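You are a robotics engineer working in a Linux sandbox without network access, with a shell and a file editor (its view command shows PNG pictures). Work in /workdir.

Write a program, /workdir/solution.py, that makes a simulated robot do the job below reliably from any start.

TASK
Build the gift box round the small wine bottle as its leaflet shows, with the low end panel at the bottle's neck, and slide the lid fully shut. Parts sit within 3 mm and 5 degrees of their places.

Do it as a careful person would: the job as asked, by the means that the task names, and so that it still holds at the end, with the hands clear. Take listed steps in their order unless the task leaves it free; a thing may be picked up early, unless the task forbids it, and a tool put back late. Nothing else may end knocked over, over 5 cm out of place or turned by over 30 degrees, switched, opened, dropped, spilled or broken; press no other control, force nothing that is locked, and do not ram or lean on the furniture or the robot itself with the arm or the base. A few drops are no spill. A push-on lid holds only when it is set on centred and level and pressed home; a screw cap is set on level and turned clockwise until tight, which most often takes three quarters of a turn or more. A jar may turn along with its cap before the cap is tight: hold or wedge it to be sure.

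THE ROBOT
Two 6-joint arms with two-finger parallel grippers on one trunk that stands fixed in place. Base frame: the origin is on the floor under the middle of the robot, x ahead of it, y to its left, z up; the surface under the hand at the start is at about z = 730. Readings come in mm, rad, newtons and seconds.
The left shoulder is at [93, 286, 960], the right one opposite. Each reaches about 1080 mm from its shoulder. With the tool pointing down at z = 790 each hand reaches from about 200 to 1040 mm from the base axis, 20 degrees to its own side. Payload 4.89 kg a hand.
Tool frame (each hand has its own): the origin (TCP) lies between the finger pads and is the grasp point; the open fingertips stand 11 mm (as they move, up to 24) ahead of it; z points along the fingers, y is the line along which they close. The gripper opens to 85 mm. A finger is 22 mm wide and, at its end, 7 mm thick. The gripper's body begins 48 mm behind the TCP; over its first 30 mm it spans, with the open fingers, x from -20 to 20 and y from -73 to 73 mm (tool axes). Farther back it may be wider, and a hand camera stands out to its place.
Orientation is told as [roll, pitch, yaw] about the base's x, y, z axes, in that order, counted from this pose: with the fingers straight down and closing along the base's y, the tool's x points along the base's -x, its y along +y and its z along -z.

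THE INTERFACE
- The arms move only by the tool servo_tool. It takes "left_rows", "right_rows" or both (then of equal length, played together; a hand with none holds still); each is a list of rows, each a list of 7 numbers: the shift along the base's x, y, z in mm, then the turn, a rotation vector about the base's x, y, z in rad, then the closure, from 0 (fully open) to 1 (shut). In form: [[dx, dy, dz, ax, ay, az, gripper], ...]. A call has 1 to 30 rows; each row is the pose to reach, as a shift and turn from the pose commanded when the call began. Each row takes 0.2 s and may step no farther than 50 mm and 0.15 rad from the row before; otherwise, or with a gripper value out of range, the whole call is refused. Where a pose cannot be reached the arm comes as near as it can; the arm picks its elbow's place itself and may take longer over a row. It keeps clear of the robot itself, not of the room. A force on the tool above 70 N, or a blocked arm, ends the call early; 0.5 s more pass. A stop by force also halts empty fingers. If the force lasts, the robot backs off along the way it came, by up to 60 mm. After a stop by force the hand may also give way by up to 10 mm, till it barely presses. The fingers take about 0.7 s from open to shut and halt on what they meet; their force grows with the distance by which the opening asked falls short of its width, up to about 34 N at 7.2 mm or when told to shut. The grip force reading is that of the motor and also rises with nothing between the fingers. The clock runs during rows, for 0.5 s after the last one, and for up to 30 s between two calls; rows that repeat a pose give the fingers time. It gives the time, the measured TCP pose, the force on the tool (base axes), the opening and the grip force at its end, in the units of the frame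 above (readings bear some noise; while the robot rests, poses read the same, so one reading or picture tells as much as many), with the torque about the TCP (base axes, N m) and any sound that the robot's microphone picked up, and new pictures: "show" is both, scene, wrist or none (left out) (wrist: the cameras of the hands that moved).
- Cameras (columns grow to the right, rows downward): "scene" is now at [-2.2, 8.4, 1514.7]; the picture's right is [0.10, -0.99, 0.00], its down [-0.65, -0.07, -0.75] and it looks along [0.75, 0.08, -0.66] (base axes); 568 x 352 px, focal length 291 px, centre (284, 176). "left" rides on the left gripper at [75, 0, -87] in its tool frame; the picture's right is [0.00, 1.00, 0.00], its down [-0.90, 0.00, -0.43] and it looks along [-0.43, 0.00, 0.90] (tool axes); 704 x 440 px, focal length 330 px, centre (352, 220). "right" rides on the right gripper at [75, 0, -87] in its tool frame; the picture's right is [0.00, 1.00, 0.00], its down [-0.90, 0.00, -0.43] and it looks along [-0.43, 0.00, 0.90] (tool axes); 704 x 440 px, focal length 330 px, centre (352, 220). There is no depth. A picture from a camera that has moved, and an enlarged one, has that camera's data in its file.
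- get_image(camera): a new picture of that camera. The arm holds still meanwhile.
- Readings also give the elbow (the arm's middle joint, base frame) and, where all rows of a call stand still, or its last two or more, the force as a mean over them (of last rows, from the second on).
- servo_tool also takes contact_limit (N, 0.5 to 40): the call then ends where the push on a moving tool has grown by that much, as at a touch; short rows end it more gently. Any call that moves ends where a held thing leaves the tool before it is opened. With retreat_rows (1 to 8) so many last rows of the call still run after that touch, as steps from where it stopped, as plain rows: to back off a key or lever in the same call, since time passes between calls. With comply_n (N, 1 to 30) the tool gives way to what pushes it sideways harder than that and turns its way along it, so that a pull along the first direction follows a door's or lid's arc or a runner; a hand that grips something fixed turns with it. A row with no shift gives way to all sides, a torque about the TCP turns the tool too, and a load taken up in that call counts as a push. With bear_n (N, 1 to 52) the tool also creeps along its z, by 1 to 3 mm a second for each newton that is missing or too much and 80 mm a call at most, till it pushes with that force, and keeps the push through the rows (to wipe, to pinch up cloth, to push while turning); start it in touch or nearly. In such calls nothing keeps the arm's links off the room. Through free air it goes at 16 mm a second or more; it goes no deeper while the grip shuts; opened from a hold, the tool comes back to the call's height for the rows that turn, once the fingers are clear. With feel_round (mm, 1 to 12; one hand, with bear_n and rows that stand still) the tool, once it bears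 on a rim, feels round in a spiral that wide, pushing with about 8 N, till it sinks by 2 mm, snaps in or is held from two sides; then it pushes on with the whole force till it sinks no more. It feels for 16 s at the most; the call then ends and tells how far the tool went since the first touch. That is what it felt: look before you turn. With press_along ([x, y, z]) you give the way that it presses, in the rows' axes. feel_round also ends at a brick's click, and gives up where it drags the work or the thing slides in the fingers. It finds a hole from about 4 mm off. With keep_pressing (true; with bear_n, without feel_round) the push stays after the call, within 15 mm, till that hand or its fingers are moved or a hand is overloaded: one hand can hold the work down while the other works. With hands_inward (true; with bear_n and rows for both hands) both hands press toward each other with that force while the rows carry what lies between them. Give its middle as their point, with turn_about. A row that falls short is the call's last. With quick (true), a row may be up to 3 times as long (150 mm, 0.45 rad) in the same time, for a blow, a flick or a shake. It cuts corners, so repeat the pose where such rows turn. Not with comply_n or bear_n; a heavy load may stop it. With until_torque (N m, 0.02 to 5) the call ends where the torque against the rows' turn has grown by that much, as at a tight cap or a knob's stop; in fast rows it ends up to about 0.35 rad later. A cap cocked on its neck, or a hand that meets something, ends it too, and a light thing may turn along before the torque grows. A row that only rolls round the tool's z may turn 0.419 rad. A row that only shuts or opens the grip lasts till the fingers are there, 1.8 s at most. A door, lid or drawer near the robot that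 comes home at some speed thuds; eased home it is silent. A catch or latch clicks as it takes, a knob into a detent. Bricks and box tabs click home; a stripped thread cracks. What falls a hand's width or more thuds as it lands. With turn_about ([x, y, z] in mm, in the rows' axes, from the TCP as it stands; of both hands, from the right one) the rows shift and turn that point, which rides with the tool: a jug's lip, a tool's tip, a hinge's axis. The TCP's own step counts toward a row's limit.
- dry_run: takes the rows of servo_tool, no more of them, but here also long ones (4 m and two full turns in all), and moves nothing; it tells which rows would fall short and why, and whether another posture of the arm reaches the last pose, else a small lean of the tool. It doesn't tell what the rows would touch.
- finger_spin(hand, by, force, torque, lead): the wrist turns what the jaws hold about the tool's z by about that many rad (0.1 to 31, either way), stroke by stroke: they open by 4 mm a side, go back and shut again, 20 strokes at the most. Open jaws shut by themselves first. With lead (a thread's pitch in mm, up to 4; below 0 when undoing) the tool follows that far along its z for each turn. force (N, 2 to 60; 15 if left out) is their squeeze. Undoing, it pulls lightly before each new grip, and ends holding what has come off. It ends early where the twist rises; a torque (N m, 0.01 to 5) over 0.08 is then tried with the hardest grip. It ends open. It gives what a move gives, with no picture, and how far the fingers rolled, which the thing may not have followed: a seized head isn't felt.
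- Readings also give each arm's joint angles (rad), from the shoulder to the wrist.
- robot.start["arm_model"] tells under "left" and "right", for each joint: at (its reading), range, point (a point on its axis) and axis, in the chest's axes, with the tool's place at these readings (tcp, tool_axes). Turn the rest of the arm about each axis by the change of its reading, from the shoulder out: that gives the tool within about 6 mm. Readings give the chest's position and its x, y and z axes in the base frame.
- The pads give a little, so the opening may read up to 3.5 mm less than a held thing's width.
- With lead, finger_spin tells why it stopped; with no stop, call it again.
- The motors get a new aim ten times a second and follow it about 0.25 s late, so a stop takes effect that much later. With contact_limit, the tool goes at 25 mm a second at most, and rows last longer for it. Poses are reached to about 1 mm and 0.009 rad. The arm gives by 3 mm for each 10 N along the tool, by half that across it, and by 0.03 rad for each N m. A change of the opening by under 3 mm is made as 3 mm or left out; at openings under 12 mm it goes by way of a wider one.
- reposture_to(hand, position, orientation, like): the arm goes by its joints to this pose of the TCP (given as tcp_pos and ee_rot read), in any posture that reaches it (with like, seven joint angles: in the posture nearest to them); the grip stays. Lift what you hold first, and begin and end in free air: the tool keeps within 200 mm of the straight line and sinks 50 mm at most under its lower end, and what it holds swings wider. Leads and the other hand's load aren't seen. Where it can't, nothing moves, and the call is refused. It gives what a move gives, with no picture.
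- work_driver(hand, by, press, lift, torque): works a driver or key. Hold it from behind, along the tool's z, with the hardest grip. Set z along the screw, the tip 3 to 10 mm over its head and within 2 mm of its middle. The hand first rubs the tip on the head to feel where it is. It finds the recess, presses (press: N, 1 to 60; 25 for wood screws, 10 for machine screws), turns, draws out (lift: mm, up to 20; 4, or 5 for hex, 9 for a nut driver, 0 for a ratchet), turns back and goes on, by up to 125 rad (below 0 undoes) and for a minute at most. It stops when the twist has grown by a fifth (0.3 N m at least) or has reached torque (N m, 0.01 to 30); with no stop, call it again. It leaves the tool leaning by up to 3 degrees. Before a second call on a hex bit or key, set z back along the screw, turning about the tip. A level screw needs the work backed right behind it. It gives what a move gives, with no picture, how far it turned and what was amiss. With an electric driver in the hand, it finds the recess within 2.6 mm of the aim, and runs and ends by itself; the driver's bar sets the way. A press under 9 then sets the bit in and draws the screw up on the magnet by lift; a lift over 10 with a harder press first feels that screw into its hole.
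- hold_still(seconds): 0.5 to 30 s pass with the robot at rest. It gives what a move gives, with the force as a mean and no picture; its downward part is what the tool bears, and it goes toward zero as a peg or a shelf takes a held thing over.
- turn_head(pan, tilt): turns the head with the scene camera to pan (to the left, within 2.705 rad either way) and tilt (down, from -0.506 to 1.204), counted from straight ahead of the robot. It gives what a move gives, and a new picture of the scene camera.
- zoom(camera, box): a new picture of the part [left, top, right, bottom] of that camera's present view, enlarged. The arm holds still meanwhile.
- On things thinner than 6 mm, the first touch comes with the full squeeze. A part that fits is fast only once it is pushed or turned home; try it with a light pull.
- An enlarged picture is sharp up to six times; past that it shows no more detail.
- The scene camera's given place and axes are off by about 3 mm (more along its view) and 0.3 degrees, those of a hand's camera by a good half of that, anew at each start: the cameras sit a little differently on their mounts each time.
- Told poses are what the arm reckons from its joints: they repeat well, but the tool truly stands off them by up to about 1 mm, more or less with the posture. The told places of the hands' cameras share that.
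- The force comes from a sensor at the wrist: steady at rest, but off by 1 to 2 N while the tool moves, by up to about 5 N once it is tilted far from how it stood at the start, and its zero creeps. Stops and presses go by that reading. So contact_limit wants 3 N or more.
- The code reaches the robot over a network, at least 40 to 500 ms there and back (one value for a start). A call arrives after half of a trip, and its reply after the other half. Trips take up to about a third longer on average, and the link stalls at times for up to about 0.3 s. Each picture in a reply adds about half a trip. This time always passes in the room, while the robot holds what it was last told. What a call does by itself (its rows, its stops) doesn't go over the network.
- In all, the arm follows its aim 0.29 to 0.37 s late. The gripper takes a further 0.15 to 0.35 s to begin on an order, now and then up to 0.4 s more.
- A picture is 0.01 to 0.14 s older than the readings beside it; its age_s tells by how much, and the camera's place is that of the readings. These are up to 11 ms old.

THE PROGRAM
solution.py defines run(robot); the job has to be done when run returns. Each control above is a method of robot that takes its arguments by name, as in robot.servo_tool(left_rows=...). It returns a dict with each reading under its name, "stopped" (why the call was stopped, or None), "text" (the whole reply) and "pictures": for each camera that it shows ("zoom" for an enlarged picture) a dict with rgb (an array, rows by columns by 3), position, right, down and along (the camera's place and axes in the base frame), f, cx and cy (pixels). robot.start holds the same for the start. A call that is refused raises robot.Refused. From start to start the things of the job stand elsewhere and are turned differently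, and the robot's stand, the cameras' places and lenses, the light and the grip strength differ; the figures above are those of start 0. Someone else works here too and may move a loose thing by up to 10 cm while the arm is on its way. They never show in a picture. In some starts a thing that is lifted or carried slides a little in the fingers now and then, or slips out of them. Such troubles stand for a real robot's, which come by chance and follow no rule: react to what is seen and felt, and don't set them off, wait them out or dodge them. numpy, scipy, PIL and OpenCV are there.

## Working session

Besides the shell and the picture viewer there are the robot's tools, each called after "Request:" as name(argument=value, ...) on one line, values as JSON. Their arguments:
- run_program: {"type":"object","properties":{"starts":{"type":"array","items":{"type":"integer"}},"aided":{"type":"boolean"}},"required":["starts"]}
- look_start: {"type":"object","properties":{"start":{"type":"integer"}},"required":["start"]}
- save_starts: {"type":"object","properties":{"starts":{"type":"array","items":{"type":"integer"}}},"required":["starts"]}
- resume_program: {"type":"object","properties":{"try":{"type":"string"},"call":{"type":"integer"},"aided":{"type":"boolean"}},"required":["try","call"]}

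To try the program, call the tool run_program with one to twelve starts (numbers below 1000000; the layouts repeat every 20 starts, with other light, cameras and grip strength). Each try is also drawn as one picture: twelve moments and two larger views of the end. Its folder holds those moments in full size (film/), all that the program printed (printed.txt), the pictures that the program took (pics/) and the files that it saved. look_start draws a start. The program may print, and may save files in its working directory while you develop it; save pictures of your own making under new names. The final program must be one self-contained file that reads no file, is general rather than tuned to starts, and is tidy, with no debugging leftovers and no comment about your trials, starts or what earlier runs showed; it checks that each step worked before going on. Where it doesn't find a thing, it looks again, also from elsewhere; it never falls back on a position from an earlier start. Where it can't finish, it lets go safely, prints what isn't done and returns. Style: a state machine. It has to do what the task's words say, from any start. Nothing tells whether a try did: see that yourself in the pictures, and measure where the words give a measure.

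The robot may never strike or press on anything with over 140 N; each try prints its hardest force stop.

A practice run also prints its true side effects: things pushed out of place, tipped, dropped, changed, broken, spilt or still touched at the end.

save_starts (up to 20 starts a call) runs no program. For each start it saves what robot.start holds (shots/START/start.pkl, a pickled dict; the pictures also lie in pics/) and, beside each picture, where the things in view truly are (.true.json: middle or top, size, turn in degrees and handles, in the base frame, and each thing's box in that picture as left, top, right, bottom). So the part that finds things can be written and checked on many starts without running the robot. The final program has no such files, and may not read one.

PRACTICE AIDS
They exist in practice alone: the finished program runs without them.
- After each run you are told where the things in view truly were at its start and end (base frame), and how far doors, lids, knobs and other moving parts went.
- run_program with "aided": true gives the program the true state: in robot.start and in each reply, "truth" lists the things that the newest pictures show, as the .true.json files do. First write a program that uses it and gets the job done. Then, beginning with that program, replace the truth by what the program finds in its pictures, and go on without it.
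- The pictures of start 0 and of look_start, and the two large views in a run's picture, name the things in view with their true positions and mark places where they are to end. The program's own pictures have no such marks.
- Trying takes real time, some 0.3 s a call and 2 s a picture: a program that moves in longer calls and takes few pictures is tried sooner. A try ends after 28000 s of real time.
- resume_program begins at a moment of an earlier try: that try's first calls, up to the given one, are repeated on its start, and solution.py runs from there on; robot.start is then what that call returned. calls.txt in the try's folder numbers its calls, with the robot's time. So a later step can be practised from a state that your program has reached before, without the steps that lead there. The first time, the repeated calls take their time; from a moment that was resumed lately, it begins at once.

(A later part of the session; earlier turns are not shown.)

```bash
cd /workdir/dev; cat src/i_finder.py src/e_bench.py
```

```text
# ---------------------------------------------------------------------------- finding a lost part

class Relief:
    """The height of the known things over the table, in cells of the kit's frame, a little slimmed."""
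    CELL, CORNER, SIZE = 2.0, np.array([-260.0, -760.0]), (760, 230)

    def __init__(self, bench):
        self.to_kit = inverse(bench.board.pose)
        heights = np.full(self.SIZE, bench.board.pose[2, 3] + TABLE_TOP, np.float32)
        group = corners(np.concatenate([body.solids for body in bench.bodies]))
        for box in group[np.argsort(group[:, :, 2].max(1))]:
            cv2.fillConvexPoly(heights, cv2.convexHull(self.cells(box)), box[:, 2].max())
        self.heights = cv2.erode(heights, np.ones((3, 3)))

    def cells(self, points):
        return np.rint((placed(self.to_kit, points)[..., :2] - self.CORNER) / self.CELL).astype(np.int32)

    def covers(self, points):
        cells = self.cells(points)
        return ((cells >= 0) & (cells < self.SIZE[::-1])).all(-1)

    def under(self, points):
        cells = np.clip(self.cells(points), 0, np.array(self.SIZE[::-1]) - 1)
        return self.heights[cells[..., 1], cells[..., 0]]


class Clues:
    """What one picture tells of a kind of part: where its colours show unexplained, and the edges."""
    STRIDE = 4

    def __init__(self, view, kind, bench):
        self.view = view
        pixels = np.stack(np.meshgrid(*(np.arange(self.STRIDE / 2, n, self.STRIDE) for n in view.size)), -1)
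        ends = view.eye + view.rays(pixels).reshape(-1, 3)
        depth = first_hits(view.eye, ends, np.concatenate([body.solids for body in bench.bodies] + [view.robot_solids]))
        self.depth = self.enlarged(np.minimum(depth, 5000).reshape(pixels.shape[:2]))
        scale = view.focal * -view.pose[2, 2] / (view.eye[2] - TABLE_HEIGHT)
        self.colours = {}
        for material in kind.spots:
            explained = first_hits(view.eye, ends, grown(bench.showing(material), 1.5)) < depth
            suits = likeness(view.image, material) * (2 - 0.8 * self.enlarged(explained.reshape(pixels.shape[:2]))) - 1
            self.colours[material] = cv2.GaussianBlur(suits.astype(np.float32), (0, 0), max(1.0, 1.2 * scale))
        self.edges = np.stack(view.edge_maps(max(1.0, 1.5 * scale)))

    def enlarged(self, values):
        return cv2.resize(values.astype(np.float32), tuple(self.view.size), interpolation=cv2.INTER_NEAREST)

    def look_up(self, points):
        """The rows and columns at which points appear, and whether the picture would show them."""
        pixels = np.rint(self.view.project(points)).astype(int)
        inside = ((pixels >= 0) & (pixels < self.view.size)).all(-1)
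        columns, rows = np.moveaxis(pixels * inside[..., None], -1, 0)
        return rows, columns, inside & ((points - self.view.eye) @ self.view.pose[:3, 2] < self.depth[rows, columns] + 4)

    def colour_merit(self, material, points):
        rows, columns, shown = self.look_up(points)
        return (self.colours[material][rows, columns] * shown).mean(1)

    def edge_merit(self, marks):
        """For many sets of marks, how clearly those that form the outline lie on edges."""
        points = marks[:, :, 0]
        facing = np.einsum('nmkj,nmj->nmk', marks[:, :, 2:], self.view.eye - points) > 0
        outline = facing[..., 0] != facing[..., 1]
        rows, columns, shown = self.look_up(points)
        along = self.view.project(points + marks[:, :, 1]) - self.view.project(points)
        directions = np.rint(np.arctan2(along[..., 0], -along[..., 1]) * 8 / np.pi).astype(int) % 8
        return ((self.edges[directions, rows, columns] - 0.2) * outline * shown).sum(1) / (outline.sum(1) + 3)


class Finder:
    """Searches pictures for a part in any attitude.

    Many trial poses are each let down till they rest on something, and rated by colours and
    edges. The better ones are varied ever more finely. A trial is a turn and a middle.
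    """

    def __init__(self, bench, kind, views):
        self.kind, self.relief = kind, Relief(bench)
        self.clues = [Clues(view, kind, bench) for view in views]
        self.random = np.random.default_rng(0)
        shape = kind.shape
        self.spots = {material: spots - shape.middle for material, spots in kind.spots.items()}
        self.marks = self.random.permutation(shape.marks)[:70]
        self.marks[:, 0] -= shape.middle
        self.feet = np.concatenate([self.marks[:, 0], np.unique(shape.corners, axis=0) - shape.middle])

    def settled(self, turns, middles):
        feet = middles[:, None] + self.feet @ turns.transpose(0, 2, 1)
        return middles + np.outer((self.relief.under(feet) - feet[..., 2]).max(1), Z)

    def merits(self, turns, middles):
        across = turns.transpose(0, 2, 1)
        marks = (self.marks.reshape(-1, 3) @ across).reshape(len(turns), -1, 4, 3)
        marks[:, :, 0] += middles[:, None]
        total = sum(clues.edge_merit(marks) for clues in self.clues)
        for material, spots in self.spots.items():
            points = middles[:, None] + spots @ across
            total += sum(clues.colour_merit(material, points) for clues in self.clues) / len(self.spots)
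        return total - 10 * ~self.relief.covers(middles)

    def first_trials(self, clues, count):
        """Trials that put some spot of the part on a pixel of its colour, most of them nearly level."""
        material, spots = next(iter(self.spots.items()))
        rays = clues.view.rays(np.argwhere(clues.colours[material] > 0)[:, ::-1])
        values = clues.colours[material][clues.colours[material] > 0]
        weights = values ** 2 * self.relief.covers(clues.view.eye + rays * (TABLE_HEIGHT + 30 - clues.view.eye[2]) / rays[:, 2:])
        if not weights.any():
            return np.eye(3)[None], clues.view.eye[None] * Z
        rays = self.random.choice(rays, count, p=weights / weights.sum(dtype=float))
        leans = self.random.normal(size=(count, 3)) * self.random.choice((0, 0.15, 0.5), (count, 1))
        turns = Rotation.from_rotvec(np.outer(self.random.uniform(0, 2 * np.pi, count), Z)) * Rotation.from_rotvec(leans)
        turns = turns.as_matrix() @ self.random.choice(QUARTER_TURNS, count)
        offsets = np.einsum('nij,nj->ni', turns, self.random.choice(spots, count))
        heights = np.full((count, 1), TABLE_HEIGHT + 30)
        for _ in range(3):
            middles = self.settled(turns, clues.view.eye + rays * (heights - clues.view.eye[2]) / rays[:, 2:] - offsets)
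            heights = (middles + offsets)[:, 2:]
        return turns, middles

    def best_poses(self, count):
        """The best poses found, well apart from each other."""
        turns, middles = map(np.concatenate, zip(*(self.first_trials(clues, 3000) for clues in self.clues)))
        merits, radius = self.merits(turns, middles), np.linalg.norm(self.feet, axis=1).max()
        for keep, spread in ((300, 7), (200, 6), (120, 5), (80, 4), (50, 3), (30, 2), (20, 1.5), (20, 1)):
            best = np.argsort(-merits)[:keep]
            noise = spread * self.random.normal(size=(2, len(best), 2000 // keep, 3))
            noise *= self.random.random(noise.shape) < 0.6
            noise[:, :, 0] = 0
            varied = Rotation.from_rotvec(1.3 / radius * noise[0].reshape(-1, 3)).as_matrix()
            turns = varied @ np.repeat(turns[best], noise.shape[2], 0)
            middles = self.settled(turns, (middles[best, None] + noise[1]).reshape(-1, 3))
            merits = self.merits(turns, middles)
            winners = merits.reshape(len(best), -1).argmax(1) + noise.shape[2] * np.arange(len(best))
            turns, middles, merits = turns[winners], middles[winners], merits[winners]
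        chosen = []
        for k in np.argsort(-merits)[:20]:
            pose = from_axes(*turns[k].T, middles[k]) @ frame(-self.kind.shape.middle)
            if not any(is_near(pose @ flip, other, 5, 10) for other in chosen for flip in self.kind.flips):
                chosen.append(pose)
        return chosen[:count]


# ---------------------------------------------------------------------------- what stands on the table

SEEN = 0.5


def find_kit(view):
    """The kit's rough pose, from the teal of its board as seen from above; None if it isn't seen."""
    cell, half = 5.0, 100
    xs, ys = np.arange(-200, 1800, cell), np.arange(-1200, 1200, cell)
    ground = np.stack([*np.meshgrid(xs, ys), np.full((len(ys), len(xs)), TABLE_HEIGHT + BOARD_TOP - TABLE_TOP)], -1)
    teal = view.read(likeness(view.image, 'teal'), ground).astype(np.float32)
    offsets = np.stack(np.meshgrid(*[np.arange(-half, half + 1) * cell] * 2), -1)

    def covered(group, margin=0):
        return (np.abs(offsets[:, :, None] - group[:, 3, :2]) < group[:, 4, :2] + margin).all(-1).any(-1)

    laid_out = np.concatenate([FLOOR.solids, RACKS.solids])
    bare = covered(BOARD.solids) & ~covered(laid_out)
    pattern = (2.0 * bare - covered(BOARD.solids, 50)).astype(np.float32)
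    best = (0.45 * bare.sum(), None)
    for yaw in np.arange(-180, 180, 2.0):
        turned = cv2.warpAffine(pattern, cv2.getRotationMatrix2D((half, half), -yaw, 1), pattern.shape)
        _, score, _, (i, j) = cv2.minMaxLoc(cv2.matchTemplate(teal, turned, cv2.TM_CCORR))
        if score > best[0]:
            best = (score, level(xs[i + half], ys[j + half], TABLE_HEIGHT - TABLE_TOP, yaw))
    return best[1]


class Bench:
    """The believed poses of the kit's fixtures and parts, and the ways to measure them."""

    def __init__(self, kit):
        self.board, self.racks, self.floor = Body(BOARD, kit), Body(RACKS, kit), Body(FLOOR, kit)
        self.parts = [Part(kind, kit @ home) for kind, home in RACKED]
        self.missing = [Part(BOTTLE, kit @ frame((80, -390, BOARD_TOP))), Part(FOOT_CRADLE, kit @ frame((0, 300, 0)))]
        self.doubted = []

    @property
    def bodies(self):
        return [self.board, self.racks, self.floor, *self.parts]

    @property
    def box(self):
        return [self.floor] + [part for part in self.parts if part.step is not None]

    def obstacles(self, *without):
        group = [body.solids for body in self.bodies if body not in without]
        group += [placed_boxes(level(*part.middle[:2], TABLE_HEIGHT), boxes((-130, 130, -130, 130, 0, 210)))
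                  for part in self.missing if part.kind is BOTTLE]
        return np.concatenate(group + [placed_boxes(self.board.pose, TABLE_AND_LEAFLETS)])

    def seat(self, step, short=0.0):
        """The pose of a step's part in the box, or `short` mm before it gets there."""
        return shifted(self.floor.pose @ STEPS[step][1], short * self.way_out(step))

    def way_out(self, step):
        return self.floor.pose[:3, :3] @ STEPS[step][0].way_out

    def shortfall(self, part, step):
        """How far a part still is from its seat, along its way in."""
        return (part.middle - placed(self.seat(step), part.shape.middle)) @ self.way_out(step)

    def is_engaged(self, part, step):
        """Whether a part sits in the box on the way to its seat."""
        short = self.shortfall(part, step)
        return short < part.kind.entries[0] - 2 and is_near(part.pose, self.seat(step, short), 4, 5)

    def place_box(self, x, y, yaw):
        self.floor.pose = level(x, y, self.board.pose[2, 3], yaw)
        for part in self.box[1:]:
            part.pose = self.seat(part.step)

    def next_step(self):
        return min(set(range(len(STEPS) + 1)) - {part.step for part in self.parts})

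    def lose(self, part):
        """Notes that a part is no longer where it was believed to be."""
        self.parts.remove(part)
        self.missing.append(part)

    def ground(self, points):
        """The height of the table, board, rack or floor under each point."""
        heights = np.full(len(points), self.board.pose[2, 3] + TABLE_TOP)
        for box in np.concatenate([self.board.solids, self.racks.solids, self.floor.solids]):
            over = (np.abs((points - box[3]) @ box[:2].T) < box[4, :2]).all(1)
            heights[over] = np.maximum(heights[over], box[3, 2] + box[4, 2])
        return heights

    def showing(self, material):
        """The boxes of the known things that show a material; any wood may look like walnut in the shade."""
        group = [part.solids for part in self.parts if material in (*part.kind.spots, 'walnut')]
        group += [self.floor.solids, self.racks.solids[PINE_RACKS]] if material == 'pine' else []
        return np.concatenate(group + [placed_boxes(self.board.pose, TABLE_AND_LEAFLETS[1:])])

    def support(self, views, *bodies):
        """The share of the bodies' visible edges that the pictures confirm."""
        values = confirmations(views, bodies, self.bodies)
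        return np.count_nonzero(values) / max(20, len(values))

    def measure_kit(self, views, reach, camera_spread=None):
        """Fits the whole kit as it was laid out, and with it the cameras' common error."""
        kit = Freedom(self.bodies, (20, 20, 0, 0, 0, 3), self.board.pose)
        features = [self.board, self.racks, self.floor, *(p for p in self.parts if p.kind is LID)]
        span, turn = (-reach, reach, reach / 8), (-reach / 8, reach / 8, reach / 32)
        search(views[:1], features, self.bodies, kit, grid(span, span, 0, 0, 0, turn), reach / 12)
        fit(views[:1], features, self.bodies, [kit], (4, 3))
        if camera_spread:
            camera = Freedom(views, camera_spread)
            fit(views, [self.floor], self.bodies, [kit, camera], (14, 10, 7, 5, 3))
            fit(views, features, self.bodies, [kit, camera], (3, 2, 2))
            return camera.motion
        return None

    def measure_head(self, views):
        """The error of the head's camera, once the kit's pose is known."""
        camera = Freedom(views, (3, 3, 5, 0.3, 0.3, 0.3))
        span = (-0.9, 0.9, 0.06)
        search(views, self.bodies, self.bodies, camera, grid(0, 0, 0, span, span, 0), 1.5)
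        fit(views, self.bodies, self.bodies, [camera], (5, 4, 3, 2, 2))
        return camera.motion

    def tell_apart(self, views, part):
        """Turns a part to one of its lookalikes, if the pictures confirm that one better."""
        poses = [part.pose @ level(0, 0, 0, yaw) for yaw in (0, *part.kind.lookalikes)]
        merits = []
        for part.pose in poses:
            merits.append(self.support(views, part) + 0.04 * (not merits))
        part.pose = poses[np.argmax(merits)]

    def measure_loose(self, views, part, reach=10.0):
        """Fits a part that lies or stands near where it is believed to be; gives its support."""
        spread = (8, 8, 0.3, 0.7, 0.7, 8)
        freedom = Freedom([part], spread, level(*part.middle))
        for share in (1, 0.3):
            span, turn = (-reach * share, reach * share, reach * share / 8), (-9 * share, 9 * share, 1.5 * share)
            search(views, [part], self.bodies, freedom, grid(span, span, 0, 0, 0, turn), reach * share / 10)
        fit(views, [part], self.bodies, [freedom], (4, 3, 2, 2))
        self.tell_apart(views, part)
        return self.support(views, part)

    def box_fitting(self, views):
        """The bodies by which the box is fitted, and the freedoms: its own and those of the farther cameras."""
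        cameras = [Freedom([view], (1.0, 1.0, 1.0, 0.03, 0.03, 0.05)) for view in views[1:]]
        features = [body for body in self.box if body.shape is not BOTTLE.shape]
        return features, [Freedom(self.box, (4, 4, 0.5, 0.1, 0.1, 2), self.floor.pose), *cameras]

    def measure_box(self, views):
        """Fits the floor, which lies loose on the board, with all that is built on it."""
        self.place_box(*self.floor.pose[:2, 3], heading(self.floor.pose[:3, 0]))
        features, freedoms = self.box_fitting(views)
        for reach, step in ((24, 2), (4, 0.5)):
            span, turn = (-reach, reach, step), (-reach / 4, reach / 4, step / 2)
            search(views, features, self.bodies, freedoms[0], grid(span, span, 0, 0, 0, turn), step / 2)
        fit(views, features, self.bodies, freedoms, (6, 4, 3, 2))
        return self.support(views, *features)

    def measure_held(self, views, arm):
        """Fits a held part, which can slide and turn between the pads; gives its support.

        The last fit takes in the box, so that the cameras' errors drop out between the two.
        """
        part, expected, pads = arm.load, arm.load.pose, arm.pose @ frame(10 * Z)
        spread, finds = (8, 0.7, 8, part.kind.sag, 12, 0.7), []
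        for pivot in (0, 20, -20, 40, -40):
            part.pose = expected
            slip = Freedom([part], spread, pads)
            slip.add((0, 0, 0, 0, pivot, 0))
            for reach in (14, 5, 2):
                span = (-reach, reach, reach / 8)
                search(views, [part], self.bodies, slip, grid(span, 0, span, 0, span, 0), reach / 10)
            fit(views, [part], self.bodies, [slip], (4, 3, 2, 2))
            finds.append((self.support(views, part) - abs(pivot) / 400, part.pose))
            if finds[0][0] > 0.8:
                break
        part.pose = max(finds, key=lambda find: find[0])[1]
        if is_near(expected, part.pose, 2.2, 1.5) and part.kind is not BOTTLE:
            part.pose, spread = expected, (0.35, 0.5, 0.35, part.kind.sag, 0.3, 0.4)
        features, freedoms = self.box_fitting(views)
        fit(views, [part, *features], self.bodies, [Freedom([part], spread, pads), *freedoms], (4, 3, 2, 2))
        arm.carry(part)
        return self.support(views, part)

    def measure_freely(self, views, part, spread):
        """Fits a part that may have shifted and tilted any way, by about `spread` mm and degrees."""
        freedom = Freedom([part], [spread] * 6, level(*part.middle))
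        span = (-2 * spread, 2 * spread, spread / 4)
        for ranges in ((span, span, span, 0, 0, 0), (0, 0, 0, span, span, span)):
            search(views, [part], self.bodies, freedom, grid(*ranges), max(0.7, spread / 4))
        fit(views, [part], self.bodies, [freedom], (6, 4, 3, 2, 2))
        return self.support(views, part)

    def measure_seated(self, views, part):
        """Fits a part that has been let go at its seat; gives its support."""
        along, up, lean = part.kind.play
        pivot = level(*part.pose[:3, 3], heading(self.floor.pose[:3, 0]))
        freedom = Freedom([part], (0.4, along, up, lean, lean, 1), pivot)
        tilts = (-3 * lean, 3 * lean, lean / 6)
        for ranges in ((0, (-3 * along, 3 * along, 0.6), (-up, 3 * up, 0.6), 0, 0, 0), (0, 0, 0, tilts, tilts, 0)):
            search(views, [part], self.bodies, freedom, grid(*ranges))
        fit(views, [part], self.bodies, [freedom], (4, 3, 2, 2))
        if part.step == max(built.step for built in self.box[1:]):
            self.tell_apart(views, part)
        return self.support(views, part)

    def is_in_sight(self, views, part):
        return sum(map(len, traces_of(views, [part], self.bodies))) > 50

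    def seating(self, views, part):
        """Where the pictures show a built part, with their support, and whether that is at its seat."""
        seat, middle = part.pose, part.middle
        confirmed = self.measure_seated(views, part)
        found, sits = part.pose, np.linalg.norm(part.middle - middle) < 2.4 and apart(seat, part.pose)[1] < 3
        part.pose = seat
        return found, confirmed, sits and confirmed > SEEN

    def locate(self, views, lost):
        """Searches pictures of one place for a lost part; gives its support in them, and the find.

        It may have stayed where it was, or fallen back into its rack.
        """
        def weighed(pose):
            part = Part(lost.kind, pose)
            confirmed = self.measure_freely(views, part, 4.0)
            return np.sum(confirmations(views, [part], self.bodies) - 0.4), confirmed, part

        homes = [lost.pose] + [self.board.pose @ home for kind, home in RACKED if kind is lost.kind]
        homes = [home for home in homes if all(apart(home, part.pose)[0] > 12 for part in self.parts)]
        finds = [weighed(pose) for pose in homes + Finder(self, lost.kind, views).best_poses(5)]
        finds.sort(key=lambda find: -find[0])
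        finds += [weighed(part.pose @ flip) for _, _, part in finds[:2] for flip in lost.kind.flips]
        self.finds = sorted(finds, key=lambda find: -find[0])
        return max(finds, key=lambda find: find[0])[1:]
```

```bash
cd /workdir/dev; cat src/f_planner.py
```

```text
# ---------------------------------------------------------------------------- planning grasps and ways

STAND_OFF = 65.0
HOVER_GAP = 22.0
WAY_GAP = 12.0
LOAD_SLIP = 12.0
EASY_GAP = 4.0
TOUCH_GAP = 0.8


@dataclass(eq=False)
class Grasp:
    """A tool pose in the part's frame, the width between the pads, and how poor a hold it is."""
    pose: np.ndarray
    width: float
    cost: float


@dataclass
class Plan:
    """How an arm takes a part, which counts as turned about its z by `twin`."""
    cost: float
    part: Part
    arm: Arm
    grasp: Grasp = None
    twin: float = 0.0
    opening: float = FULL_OPENING
    direct: bool = True


@functools.lru_cache(None)
def grasps_of(kind):
    """All the ways to hold a part at its sites with enough of the pads on it."""
    grasps = []
    for rank, (axis, span) in enumerate(kind.sites):
        box = boxes(span)[0]
        middle, half, closing = box[3], box[4], np.eye(3)[axis]
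        width = 2 * half[axis]
        steps = [np.arange(0.5 - h, h) if k != axis else [0.0] for k, h in enumerate(half)]
        face = np.array(list(itertools.product(*steps)))
        for angle, bite in itertools.product(np.arange(0, 360, 7.5), (12, 9, 6, 3, 2)):
            ahead = placed(frame(turn=angle * closing), np.roll(closing, 1))
            across = np.cross(closing, ahead)
            area = np.sum((np.abs(face @ across) < 11) & (face @ ahead < bite))
            tcp = middle + (bite - fingertip(width)) * ahead
            cost = 0.7 * rank + 7 * (1 - area / min(len(face), 500)) + abs(bite - 9) / 20
            for sign in (1, -1) if area >= 90 else ():
                grasps.append(Grasp(from_axes(sign * across, sign * closing, ahead, tcp), width, cost))
    return [grasp for grasp in grasps if clearance(
        placed_boxes(grasp.pose, palm_solids(round(grasp.width))), kind.shape.solids) > 1]


def lean_cost(pose):
    lean = np.degrees(np.arccos(np.clip(-pose[2, 2], -1, 1)))
    return lean / 20 + (lean / 45) ** 2 if lean < 70 else np.inf


def hand_solids(opening):
    return np.concatenate([finger_solids(round(opening)), grown(palm_solids(round(opening)), 2.0)])


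class Planner:
    """Chooses grasps, viewpoints and ways that the arms can reach without touching anything."""

    def __init__(self, bench, arms):
        self.bench, self.arms = bench, arms

    @property
    def empty_arms(self):
        return [arm for arm in self.arms if not arm.load]

    def gap(self, arm, pose, opening, obstacles, load=None):
        """The room left round an arm at a tool pose; minus infinity where it can't get."""
        posture = arm.posture(pose)
        if posture is None:
            return -np.inf
        hand = hand_solids(opening) if load is None else np.concatenate([hand_solids(opening), load])
        return clearance(np.concatenate([placed_boxes(pose, hand), grown(posture.links, 10.0)]), obstacles)

    def rate(self, arm, grasp, poses, obstacles):
        """The cost of working at these tool poses, and how wide the fingers can open at the first."""
        postures = [arm.posture(pose) for pose in poses]
        if None in postures or (shut := min(self.gap(arm, p, grasp.width, obstacles) for p in poses)) < TOUCH_GAP:
            return np.inf, None
        spare, spin = min(p.spare_reach for p in postures), max(abs(p.spin) for p in postures)
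        cost = max(0, 45 - spare) / 12 + max(0, spin - 100) / 40 + max(0, -arm.side * poses[0][1, 3]) / 150
        options = [(np.inf, None)]
        for wider, penalty in ((20, 0), (10, 0.7)):
            opening = min(FULL_OPENING, grasp.width + wider)
            gap = min(shut, *(self.gap(arm, pose, opening, obstacles) for pose in poses[:2]))
            if gap >= TOUCH_GAP:
                options.append((cost + penalty + 0.7 * max(0, EASY_GAP - gap), opening))
        return min(options)

    def rate_pick(self, arm, grasp, pose, obstacles):
        tool = pose @ grasp.pose
        return self.rate(arm, grasp, [tool, backed(tool, STAND_OFF), shifted(tool, 30 * Z)], obstacles)

    def rate_place(self, arm, grasp, step, obstacles, last=0.0):
        entry = STEPS[step][0].entries[0]
        tools = [self.bench.seat(step, short) @ grasp.pose for short in (last, entry / 2, entry + HOVER_GAP)]
        return self.rate(arm, grasp, [tools[0], backed(tools[0], 25), *tools[1:]], obstacles)

    def nearest_to_seat(self, arm, step):
        """How near to its seat an arm can bring its load as it now lies in the fingers.

        None if that is not well inside the box.
        """
        held = Grasp(inverse(arm.hold), arm.opening, 0.0)
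        obstacles = grown(self.bench.obstacles(arm.load), -1.0)
        shorts = np.arange(0, STEPS[step][0].entries[0] / 3, 4)
        return next((last for last in shorts if self.rate_place(arm, held, step, obstacles, last)[0] < np.inf), None)

    def picks(self, part, seat=None):
        """The ways to take a part as (least cost, twin, grasp), the most promising first."""
        options = []
        for twin in part.kind.twins:
            pose = part.pose @ level(0, 0, 0, twin)
            for grasp in grasps_of(part.kind):
                cost = grasp.cost + lean_cost(pose @ grasp.pose)
                options.append((cost if seat is None else cost + lean_cost(seat @ grasp.pose), twin, grasp))
        return sorted((option for option in options if option[0] < np.inf), key=lambda option: option[0])

    def plan(self, part, step):
        """The best way for one hand to bring a part to its seat; None if there is none."""
        obstacles, best = self.bench.obstacles(part), None
        for least, twin, grasp in self.picks(part, self.bench.seat(step)):
            if best and least > best.cost - 0.3:
                break
            for arm in self.empty_arms:
                cost, opening = self.rate_pick(arm, grasp, part.pose @ level(0, 0, 0, twin), obstacles)
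                if cost < np.inf:
                    cost += least + self.rate_place(arm, grasp, step, obstacles)[0]
                if cost < (best.cost if best else np.inf):
                    best = Plan(cost, part, arm, grasp, twin, opening)
        return best

    def plan_fetch(self, part, step):
        """A way to take a part so that the other hand can take it over; None if there is none."""
        obstacles, tried = self.bench.obstacles(part), []
        for least, twin, grasp in self.picks(part) if self.empty_arms == self.arms else ():
            for arm in self.arms:
                if any(arm is other and is_near(grasp.pose, pose, 10, 20) for other, pose in tried):
                    continue
                cost, opening = self.rate_pick(arm, grasp, part.pose @ level(0, 0, 0, twin), obstacles)
                if cost < 4:
                    tried.append((arm, grasp.pose))
                    if self.plan_meeting(part, step, arm, grasp.pose, grasp.width):
                        return Plan(least + cost, part, arm, grasp, twin, opening, direct=False)
        return None

    def plan_meeting(self, part, step, giver, held, width):
        """Where a hand, at pose `held` in the part's frame, offers the part, and how the other takes it."""
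        taker = next(arm for arm in self.arms if arm is not giver)
        obstacles, seat = self.bench.obstacles(part), self.bench.seat(step)
        giving = placed_boxes(held, np.concatenate([hand_solids(width), hand_solids(min(FULL_OPENING, width + 14))]))
        options = [(grasp.cost + lean_cost(seat @ grasp.pose), grasp) for grasp in grasps_of(part.kind)]
        for cost, grasp in sorted(options, key=lambda option: option[0]):
            wide = min(FULL_OPENING, grasp.width + 20)
            if cost == np.inf or not 55 < angle_between(held[:3, 2], grasp.pose[:3, 2]) < 140 or min(
                    clearance(placed_boxes(grasp.pose, hand_solids(w)), giving) for w in (wide, grasp.width)) < 2.5:
                continue
            if self.rate_place(taker, grasp, step, obstacles)[0] == np.inf:
                continue
            for pose in self.meeting_poses(part, giver, held, grasp.pose):
                tools = [(giver, pose @ held), (taker, pose @ grasp.pose)]
                gaps = [self.gap(arm, backed(tool, back), FULL_OPENING, obstacles)
                        for arm, tool in tools for back in (0, STAND_OFF)]
                if min(gaps) > 20 and clearance(placed_boxes(pose, part.shape.solids), obstacles) > 25 and \
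                        clearance(*(arm.posture(tool).links for arm, tool in tools)) > 50:
                    return pose @ held, Plan(cost, part, taker, grasp, 0, wide)
        return None

    def meeting_poses(self, part, giver, held, taken):
        """Poses of a part over the board's front in which each hand comes from its own side."""
        down, across = unit(held[:3, 2] + taken[:3, 2]), unit(held[:3, 2] - taken[:3, 2])
        own = from_axes(across, down, np.cross(across, down), part.shape.middle)
        for height, tip, yaw in itertools.product((110, 160), (0, 25), (0, 30, -30)):
            place = (min(self.bench.board.pose[0, 3] - 130, 640), 0, self.bench.board.pose[2, 3] + height)
            upright = from_axes(-giver.side * Y, -Z, giver.side * X, (0, 0, 0))
            yield level(*place, yaw) @ frame(turn=-tip * Y) @ upright @ inverse(own)

    def free_place(self, arm):
        """A tool pose that has the load, turned as it is, just above the bare table beside the board."""
        obstacles, load = self.surroundings(arm)
        foot = np.append(arm.load.middle[:2], arm.load.corners[:, 2].min())
        things = np.concatenate([body.solids for body in self.bench.bodies if body is not arm.load])
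        for x, y in itertools.product((-60, 0, -120, 60), (540, 580, 500)):
            pose = shifted(arm.pose, placed(self.bench.board.pose, (x, arm.side * y, TABLE_TOP + 30)) - foot)
            if clearance(placed_boxes(pose, load), things) > 5 and self.gap(arm, pose, arm.opening, obstacles, load) > WAY_GAP:
                return pose
        return None

    def surroundings(self, arm, slip=LOAD_SLIP):
        """What an arm has to keep clear of as things stand, and the room its load needs, in the tool's frame."""
        others = [grown(other.solids, 0.0 if other.load or arm.load else 25.0) for other in self.arms if other is not arm]
        load = grown(placed_boxes(arm.hold, arm.load.shape.solids), slip) if arm.load else None
        return np.concatenate([self.bench.obstacles(arm.load), *others]), load

    def way(self, arm, goal):
        """Rows to a tool pose, if possible with room for a load to slide. None if no way is free."""
        return self.way_within(arm, goal, *self.surroundings(arm)) or (
            arm.load and self.way_within(arm, goal, *self.surroundings(arm, 0.0)))

    def way_within(self, arm, goal, obstacles, load):
        """Rows to a tool pose: straight, or else up, across and down."""

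        def gap(pose):
            return self.gap(arm, pose, arm.opening, obstacles, load)

        def is_free(poses, margin):
            return all(gap(pose) >= margin for pose in poses[::-1])

        def pulled(pose, by):
            return shifted(pose, by * unit((arm.base - pose[:3, 3]) * (1, 1, 0)))

        @functools.lru_cache(None)
        def vias(end, height):
            pose = (arm.pose, goal)[end]
            places = [pulled(shifted(pose, (height - pose[2, 3]) * Z), by) for by in (0, 40, 90, 160)]
            return [via for via in places if gap(via) >= WAY_GAP and is_free(between(pose, via, 15.0), margins[end])]

        margins = [min(WAY_GAP, gap(pose) - 1) for pose in (arm.pose, goal)]
        if margins[1] < -1:
            return None
        straight = between(arm.pose, goal, 20.0)
        if is_free(straight, WAY_GAP if len(straight) > 2 else min(margins)):
            return between(arm.pose, goal)
        top = max(arm.pose[2, 3], goal[2, 3])
        for bow, turns, rise in itertools.product((0, 130), (0, 1, -1), (0, 30, 60, 100, 150, 220, -40)):
            for first, last in itertools.product(vias(0, top + rise)[:2], vias(1, top + rise)[:2]):
                across = between(first, last, 25.0, turns)
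                across = [pulled(pose, bow * np.sin(np.pi * (k + 1) / len(across))) for k, pose in enumerate(across)]
                if is_free(across, WAY_GAP):
                    across = [row for a, b in zip([first] + across, across) for row in between(a, b, 40.0)]
                    return between(arm.pose, first) + across + between(last, goal)
        return None

    def viewpoints(self, arm, target, distance, yaws=(0, 45, -45, 90, -90), leans=(0, 15, 30, 45), tilts=(0,)):
        """Tool poses from which a hand looks at a point, the steepest first.

        The hand tilts towards its camera, is turned by a yaw from the arm's own direction,
        and leans back towards its shoulder.
        """
        outward = unit((target - arm.base) * (1, 1, 0))
        in_tool = placed(HAND_CAMERA, distance * unit((0, -0.15, 1)))
        obstacles, _ = self.surroundings(arm)
        for lean, tilt, yaw in itertools.product(leans, tilts, yaws):
            turn = frame(turn=lean * np.cross(outward, Z)) @ level(0, 0, 0, heading(outward) + yaw)
            turn = turn @ frame(turn=-tilt * Y) @ TOOL_DOWN
            pose = shifted(turn, target - placed(turn, in_tool))
            if self.gap(arm, pose, FULL_OPENING, obstacles) > 20:
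                yield pose

    def clearest_viewpoints(self, arm, points, distance, views=()):
        """Viewpoints that show most of some points, best first: steep ones, across the earlier lines of sight."""
        target, scenery = points.mean(0), np.concatenate([body.solids for body in self.bench.bodies])

        def merit(pose):
            eye = placed(pose, HAND_CAMERA[:3, 3])
            sight = unit(eye - target)
            spread = min([0.7] + [np.linalg.norm(cross(sight, unit(view.eye - target))) for view in views])
            return np.mean(~hidden(eye, points, scenery)) * (1 + sight[2]) * spread

        poses = self.viewpoints(arm, target, distance, range(-100, 101, 25), (0, 20, 40), (-25, 0))
        return sorted(poses, key=merit, reverse=True)
```

```bash
cd /workdir/dev; cat src/g_job.py
```

```text
# ---------------------------------------------------------------------------- the job

MOST_SETBACKS = 20
LID_NOSE_LAID = 207.0
NUDGES = 0.9 * np.array([(0, 0), (0, 1), (0, -1), (1, 0), (-1, 0), (0, 2), (0, -2), (1, 1), (-1, -1), (1, -1), (-1, 1)])
DIPS = (2.5, 4.5)


class Job:
    """A state machine: each state is a method that does its work and returns the next state."""

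    def __init__(self, robot):
        self.arms = [Arm(robot, 'left'), Arm(robot, 'right')]
        self.cameras = Cameras(robot, self.arms)
        self.bench = self.planner = self.plan = None
        self.calibrated = False
        self.step = 0
        self.short, self.nudge = 0.0, np.zeros(3)
        self.fumbles = 0
        self.setbacks = [0] * (len(STEPS) + 1)

    def run(self):
        state = self.survey
        while state:
            try:
                state = state()
            except Setback as setback:
                print('Setback:', setback)
                self.setbacks[self.step] += 1
                state = self.recover if self.setbacks[self.step] <= MOST_SETBACKS else self.give_up

    # ------------------------------------------------------------------------ shared moves

    def other(self, arm):
        return self.arms[arm is self.arms[0]]

    def parking(self, arm):
        """Where an idle hand waits: out of the way, with its camera turned to the box."""
        return level(*(arm.base + (490, arm.side * 90, 190)), -arm.side * 65) @ frame(turn=-32 * Y) @ TOOL_DOWN

    def move(self, arm, rows, **options):
        """Runs rows and tells why they stopped, if they did; a lost load is a setback."""
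        stopped = arm.follow(rows, **options)
        if arm.load and (stopped or arm.opening < 3):
            arm.set_opening(0)
            if arm.opening < 3:
                part = arm.load
                arm.carry(None)
                self.bench.lose(part)
                raise Setback('the %s has slipped out of the fingers' % part.kind.name)
        return stopped

    def travel(self, arm, goal):
        rows = self.planner.way(arm, goal)
        if rows is None:
            raise Setback('no way is free for the %s arm' % arm.name)
        stopped = self.move(arm, rows)
        if stopped:
            raise Setback(stopped)

    def park(self, arm):
        """Moves a hand aside; one with a load waits low over the table."""
        goal = self.planner.free_place(arm) if arm.load else self.parking(arm)
        if goal is not None and not is_near(arm.pose, goal, 5, 5):
            self.travel(arm, goal)

    def let_go(self, arm, wider=10):
        """Opens a hand a little and draws it back along its fingers, as far as there is room."""
        arm.carry(None)
        arm.set_opening(arm.opening + wider)
        obstacles = self.bench.obstacles()
        backs = [back for back in (STAND_OFF, 45) if self.planner.gap(arm, backed(arm.pose, back), arm.opening, obstacles) > 0]
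        arm.line(backed(arm.aim, max(backs, default=25)), 12.0)

    def set_down(self, arm):
        """Lowers a load onto a free place and lets it go; it has to be looked for afterwards."""
        part = arm.load
        self.park(arm)
        drop = part.corners[:, 2].min() - TABLE_HEIGHT + 10
        self.move(arm, between(arm.pose, shifted(arm.pose, -drop * Z), 3.0), contact_limit=5)
        self.let_go(arm, 20)
        self.bench.lose(part)

    def look(self, arm, viewpoints):
        """A hand's picture from the first viewpoint that it can get to, in a list that may be empty."""
        for pose in itertools.islice(viewpoints, 8):
            rows = self.planner.way(arm, pose)
            if rows and not arm.follow(rows):
                return [self.cameras.hand(arm)]
        return []

    def look_at_box(self, arm):
        """Measures the box in pictures from three sides, which also show the part at work."""
        shown = np.concatenate([body.corners for body in (*self.bench.box, self.plan.part)])
        views = self.cameras.all_round(arm, shown)
        if self.bench.measure_box(views) < SEEN:
            raise Setback('the box is not where it was')
        return views

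    def look_over_table(self):
        corners_of = [[(-200, y - 230, TABLE_TOP), (150, y + 230, 170)] for y in (0, -450, 400)]
        return [self.cameras.zoom('scene', placed(self.bench.board.pose, points)) for points in corners_of]

    def check_posts(self, views):
        """A post that the pictures clearly show pushed over is a setback."""
        for post in (part for part in self.bench.box[1:] if part.kind is POST and self.bench.is_in_sight(views, part)):
            _, confirmed, sits = self.bench.seating(views, post)
            if confirmed > 0.7 and not sits:
                self.bench.doubted.append(post)
                raise Setback('a corner post has been pushed over')

    def look_again(self, arm, part, views):
        """Adds a picture of a part from another side."""
        distance = np.linalg.norm(views[0].eye - part.middle)
        return views + self.look(arm, self.planner.clearest_viewpoints(arm, part.corners, distance, views))

    def free_hand_for(self, point):
        """The empty hand that is nearest to a point, with the other one out of its way."""
        arm = min(self.planner.empty_arms, key=lambda arm: np.linalg.norm(arm.base - point))
        self.park(self.other(arm))
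        return arm

    # ------------------------------------------------------------------------ states

    def survey(self):
        """Moves the hands aside and finds the kit with the head's camera."""
        for arm in self.arms:
            above = shifted(arm.pose, (self.parking(arm)[2, 3] - arm.pose[2, 3]) * Z)
            arm.follow(between(arm.pose, above) + between(above, self.parking(arm), 40.0))
        for pan, tilt in ((0.0, 0.75), (0.5, 0.75), (-0.5, 0.75), (0.0, 1.1)):
            kit = find_kit(self.cameras.turn_head(pan, tilt))
            if kit is not None:
                self.bench = Bench(kit)
                self.planner = Planner(self.bench, self.arms)
                return self.calibrate
        raise Setback('the kit is not to be seen')

    def calibrate(self):
        """Finds each camera's error on its mount, from pictures of the kit."""
        bench, cameras = self.bench, self.cameras
        overview = self.look_over_table()
        cameras.balance('scene', overview, bench.floor)
        bench.measure_kit(overview, 24.0)
        for arm in self.arms:
            middle, views = bench.board.pose[:3, 3], []
            for yaws in ((0, 45, -45), (75, 60), (-75, -60)):
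                views += self.look(arm, self.planner.viewpoints(arm, middle, 270, yaws))
            views += self.look(arm, self.planner.viewpoints(arm, middle + arm.side * 150 * Y, 340, leans=(15, 30, 45)))
            self.park(arm)
            cameras.balance(arm.name, views, bench.floor)
            cameras.mounts[arm.name] = cameras.mounts[arm.name] @ bench.measure_kit(views, 12.0, (3, 3, 4, 0.4, 0.4, 0.4))
            if bench.support(views, bench.floor) < 0.7:
                raise Setback('the floor is not clear in the pictures')
        cameras.mounts['scene'] = bench.measure_head(overview)
        self.calibrated = True
        return self.choose

    def choose(self):
        """Takes up the first step of the leaflet that isn't done, and plans it."""
        self.step, self.plan = self.bench.next_step(), None
        if self.bench.missing:
            return self.search
        if self.bench.doubted:
            return self.review
        if self.step == len(STEPS):
            return self.finish
        kind, holders = STEPS[self.step][0], [arm for arm in self.arms if arm.load]
        if holders and holders[0].load.kind is kind:
            self.plan = Plan(0.0, holders[0].load, holders[0])
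            self.park(self.other(self.plan.arm))
            return self.carry
        parts = [part for part in self.bench.parts if part.kind is kind and part.step is None]
        parts = [part for part in parts if clearance(part.solids, self.bench.floor.solids) < 10] or parts
        for make_plan in (self.planner.plan, self.planner.plan_fetch):
            plans = [plan for plan in (make_plan(part, self.step) for part in parts) if plan]
            if plans:
                self.plan = min(plans, key=lambda plan: plan.cost)
                self.park(self.other(self.plan.arm))
                return self.approach
        if holders:
            self.set_down(holders[0])
            return self.choose
        self.bench.lose(parts[0])
        raise Setback('no grasp suits the %s' % kind.name)

    def search(self):
        """Looks for a missing part. The head gives a hint; two pictures from a hand have to agree."""
        bench, lost = self.bench, self.bench.missing[0]
        for arm in self.arms:
            self.park(arm)
        confirmed, hint = max((bench.locate([view], lost) for view in self.look_over_table()), key=lambda find: find[0])
        spots = placed(bench.board.pose, list(itertools.product((-130, 80), range(-500, 501, 200), (0,))))
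        spots = [lost.middle] + sorted(spots, key=lambda spot: np.linalg.norm(spot - lost.middle))
        for spot in [hint.middle] + spots if confirmed > SEEN else spots:
            arm = self.free_hand_for(spot)
            patch = spot + grid((-60, 60, 20), (-60, 60, 20), 0)
            patch[:, 2] = bench.ground(patch) + 5
            views = self.look(arm, self.planner.clearest_viewpoints(arm, patch, 400 if lost.kind is BOTTLE else 300))
            confirmed, part = bench.locate(views, lost)
            if confirmed > SEEN - 0.2:
                confirmed, part = bench.locate(self.look_again(arm, part, views), lost)
            if confirmed > SEEN:
                bench.missing.remove(lost)
                bench.parts.append(part)
                return self.choose
        raise Setback('the %s is not to be found' % lost.kind.name)

    def review(self):
        """Takes a clear look at a built part that was in doubt; if it doesn't sit, it is built in anew."""
        part = self.bench.doubted.pop()
        arm = self.free_hand_for(part.middle)
        views = self.look(arm, self.planner.clearest_viewpoints(arm, part.corners, 250))
        if views and self.bench.is_in_sight(views, part):
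            views = self.look_again(arm, part, views)
            self.bench.measure_box(views)
            found, confirmed, sits = self.bench.seating(views, part)
            if not sits:
                part.step, part.pose = None, found
                if confirmed < SEEN:
                    self.bench.lose(part)
                raise Setback('the %s does not sit in its place' % part.kind.name)
        return self.choose

    def approach(self):
        """Brings the open hand before the part and looks where exactly it is now."""
        plan, arm, part = self.plan, self.plan.arm, self.plan.part
        part.pose = expected = part.pose @ level(0, 0, 0, plan.twin)
        arm.asked = plan.opening
        self.travel(arm, backed(part.pose @ plan.grasp.pose, STAND_OFF))
        views = [self.cameras.hand(arm), self.cameras.zoom('scene', part.corners)]
        if self.other(arm).load is part:
            self.bench.measure_freely(views, part, 1.5)
        elif self.bench.measure_loose(views, part) < SEEN:
            part.pose = expected
            self.bench.lose(part)
            raise Setback('the %s is not where it was' % part.kind.name)
        elif not is_near(expected, part.pose, 8, 8):
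            raise Setback('the %s has been moved' % part.kind.name)
        return self.grip

    def grip(self):
        """Feels its way to the part, shuts the fingers and checks their opening."""
        plan, arm, part = self.plan, self.plan.arm, self.plan.part
        tool = part.pose @ plan.grasp.pose
        far, near = backed(tool, 45), backed(tool, 6)
        arm.follow(between(arm.pose, far, 10.0) + between(far, near, 5.0) + between(near, tool, 2.0), contact_limit=8)
        if is_near(arm.pose, tool, 3, 3):
            arm.set_opening(0)
        if arm.asked or abs(arm.opening + 0.7 - plan.grasp.width) > 3:
            self.let_go(arm, plan.opening - arm.opening)
            raise Setback('the fingers have missed the %s' % part.kind.name)
        part.pose = arm.pose @ inverse(plan.grasp.pose)
        arm.carry(part)
        self.fumbles, self.nudge = 0, np.zeros(3)
        if self.other(arm).load is part:
            return self.take_over
        if self.bench.is_engaged(part, self.step):
            self.short = self.bench.shortfall(part, self.step)
            return self.align
        return self.lift

    def lift(self):
        """Draws the part straight up, till it is clear of its neighbours."""
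        arm = self.plan.arm
        obstacles, load = self.planner.surroundings(arm)
        above = shifted(arm.aim, 30 * Z)
        for _ in range(8):
            if self.planner.gap(arm, above, arm.opening, obstacles, load) < WAY_GAP and arm.posture(shifted(above, 10 * Z)):
                above = shifted(above, 10 * Z)
        if self.move(arm, between(arm.aim, above, 5.0), contact_limit=15):
            self.let_go(arm)
            raise Setback('the %s does not come free' % self.plan.part.kind.name)
        return self.carry if self.plan.direct else self.offer

    def offer(self):
        """Holds the part out to the other hand, which can take it as the box needs."""
        arm, part = self.plan.arm, self.plan.part
        for _ in range(3):
            meeting = self.planner.plan_meeting(part, self.step, arm, inverse(arm.hold), round(arm.opening))
            if meeting is None:
                raise Setback('the hands cannot pass the %s' % part.kind.name)
            self.travel(arm, meeting[0])
            believed = part.pose
            self.bench.measure_held(self.cameras.all_round(arm, part.corners), arm)
            if is_near(believed, part.pose, 2.5, 5):
                self.plan = meeting[1]
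                return self.approach
        raise Setback('the %s keeps sliding' % part.kind.name)

    def take_over(self):
        giver = self.other(self.plan.arm)
        self.let_go(giver, 14)
        self.park(giver)
        return self.carry

    def carry(self):
        """Brings the part to a short way before where it enters the box."""
        arm = self.plan.arm
        self.short = self.plan.part.kind.entries[0] + HOVER_GAP
        self.travel(arm, self.bench.seat(self.step, self.short) @ inverse(arm.hold))
        return self.align

    def align(self):
        """Measures the box and the part in the fingers, and lines the one up with the other."""
        arm, part = self.plan.arm, self.plan.part
        outside = self.short > part.kind.entries[0]
        for _ in range(4):
            hold, views = arm.hold, self.look_at_box(arm)
            if self.bench.measure_held(views, arm) < SEEN - 0.1:
                raise Setback('the %s is not clear in the pictures' % part.kind.name)
            if part.kind.joint in ('grooves', 'rails'):
                self.check_posts(views)
            if outside:
                arm.check_aim()
            elif not is_near(hold, arm.hold, 2.5, 1.8):
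                raise Setback('the %s has caught and moved in the fingers' % part.kind.name)
            goal = shifted(self.bench.seat(self.step, self.short), self.nudge) @ inverse(arm.hold)
            lined_up = is_near(arm.pose, goal, 4, 2.5)
            if not self.move(arm, between(arm.aim, goal, 5.0), contact_limit=6) and lined_up:
                break
        else:
            raise Setback('the %s does not line up with the box' % part.kind.name)
        if outside and part.kind.joint == 'rails':
            return self.lay_nose
        if outside and part.kind.joint == 'grooves' and self.short < part.kind.pauses[0] + 4:
            return self.find_grooves
        return self.insert

    def find_grooves(self):
        """Dips a panel between the posts, here and there, till nothing bears it up.

        Pushed any farther onto a post's top, it would turn in the fingers and drag the post over.
        """
        arm, kind = self.plan.arm, self.plan.part.kind
        middle = arm.aim
        for nudge in NUDGES:
            self.nudge = self.bench.seat(self.step)[:3, :2] @ nudge
            pose = above = shifted(middle, self.nudge)
            self.move(arm, [above])
            free = arm.upward_force()
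            for short in kind.entries[0] - np.array(DIPS):
                self.move(arm, between(pose, pose := shifted(above, (short - self.short) * Z), 1.5))
                if arm.upward_force() > free + 1.7:
                    break
            else:
                self.short = short
                return self.align
            self.move(arm, between(pose, above, 3.0))
        raise Setback('the %s does not find its grooves' % kind.name)

    def lay_nose(self):
        """Brings the lid in high and lays its nose on the low end panel, level with the rails."""
        arm = self.plan.arm
        raised = shifted(arm.aim, 4.5 * Z)
        over = shifted(raised, (LID_NOSE_LAID - self.short) * self.bench.way_out(self.step))
        if self.move(arm, between(arm.aim, raised) + between(raised, over, 2.0), contact_limit=4):
            raise Setback('the lid does not pass between the posts')
        self.move(arm, between(over, shifted(over, -6.5 * Z), 2.0), contact_limit=4)
        self.short = LID_NOSE_LAID
        return self.insert

    def insert(self):
        """Moves the part in, slowly wherever it meets the box anew, and stops at any resistance.

        A chamfer that has stopped a part has also guided it, so the push is tried again as long
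        as it gains. Not so where a panel enters, which would turn in the fingers, or with the
        lid, which would shove the box.
        """
        arm, part = self.plan.arm, self.plan.part
        last = self.planner.nearest_to_seat(arm, self.step)
        if last is None:
            raise Setback('the %s lies too far askew in the fingers' % part.kind.name)
        pause = max((pause for pause in part.kind.pauses if pause < self.short - 4), default=0)
        end = max(pause, last) - 0.6
        limit, pushes = (4.5, 1) if part.kind is LID or pause else (7, 4)
        self.short = max(self.short, end + 0.6)
        for _ in range(pushes):
            shorts = [self.short]
            while shorts[-1] > end:
                ahead = min(abs(shorts[-1] - entry) for entry in (*part.kind.entries, 0))
                shorts.append(max(end, shorts[-1] - np.clip(ahead / 2, 0.8, 5)))
            rows = [shifted(arm.aim, (short - self.short) * self.bench.way_out(self.step)) for short in shorts[1:]]
            stopped = self.move(arm, rows, contact_limit=limit)
            self.short = self.bench.shortfall(part, self.step)
            if not stopped or self.short < last + 1.2 or self.short > shorts[0] - 0.6:
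                break
        if self.short < last + 3:
            return self.release
        if stopped:
            raise Setback('the %s sticks %.0f mm before its seat' % (part.kind.name, self.short))
        return self.align

    def release(self):
        self.let_go(self.plan.arm, 20 if self.plan.part.kind is BOTTLE else 10)
        return self.inspect

    def inspect(self):
        """Counts the part as built in, and notes each one that the pictures don't show at its seat."""
        views, placed_part = self.look_at_box(self.plan.arm), self.plan.part
        placed_part.step, placed_part.pose = self.step, self.bench.seat(self.step)
        for part in self.bench.box[1:]:
            if (part is placed_part or self.bench.is_in_sight(views, part)) and not self.bench.seating(views, part)[2]:
                self.bench.doubted.append(part)
        return self.choose

    def recover(self):
        """Goes on from a setback. A held part is tried again, each time a little aside, and at last set down."""
        if not self.calibrated:
            return self.survey
        holders = [arm for arm in self.arms if self.plan and arm.load is self.plan.part]
        if not holders:
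            return self.choose
        arm, part = holders[0], holders[0].load
        self.plan.arm = arm
        self.fumbles += 1
        short, hover = self.bench.shortfall(part, self.step), part.kind.entries[0] + HOVER_GAP
        at_box = short < hover + 5 and is_near(part.pose, self.bench.seat(self.step, short), 10, 10)
        hopeful = self.fumbles < len(NUDGES) and self.planner.nearest_to_seat(arm, self.step) is not None
        again = hopeful and not self.bench.doubted
        if at_box:
            self.short = min(hover, short + HOVER_GAP) if again else hover
            back = shifted(arm.aim, (self.short - short) * self.bench.way_out(self.step))
            self.move(arm, between(arm.aim, back, 5.0), contact_limit=12)
        self.park(self.other(arm))
        if again:
            self.nudge = self.bench.seat(self.step)[:3, :2] @ NUDGES[self.fumbles if part.kind.joint == 'socket' else 0]
            return self.align if at_box else self.carry
        if not hopeful:
            self.set_down(arm)
        self.park(arm)
        return self.choose

    def give_up(self):
        """Sets down what is held, clears the hands away and tells what is left to do."""
        for arm in self.arms if self.calibrated else ():
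            with contextlib.suppress(Setback):
                if arm.load:
                    self.set_down(arm)
                self.park(arm)
        built = {part.step for part in self.bench.parts} if self.calibrated else ()
        print('Not built in:', ', '.join(kind.name for step, (kind, _) in enumerate(STEPS) if step not in built))

    def finish(self):
        for arm in self.arms:
            self.park(arm)
        print('The gift box is built and its lid is shut.')


def run(robot):
    Job(robot).run()
```

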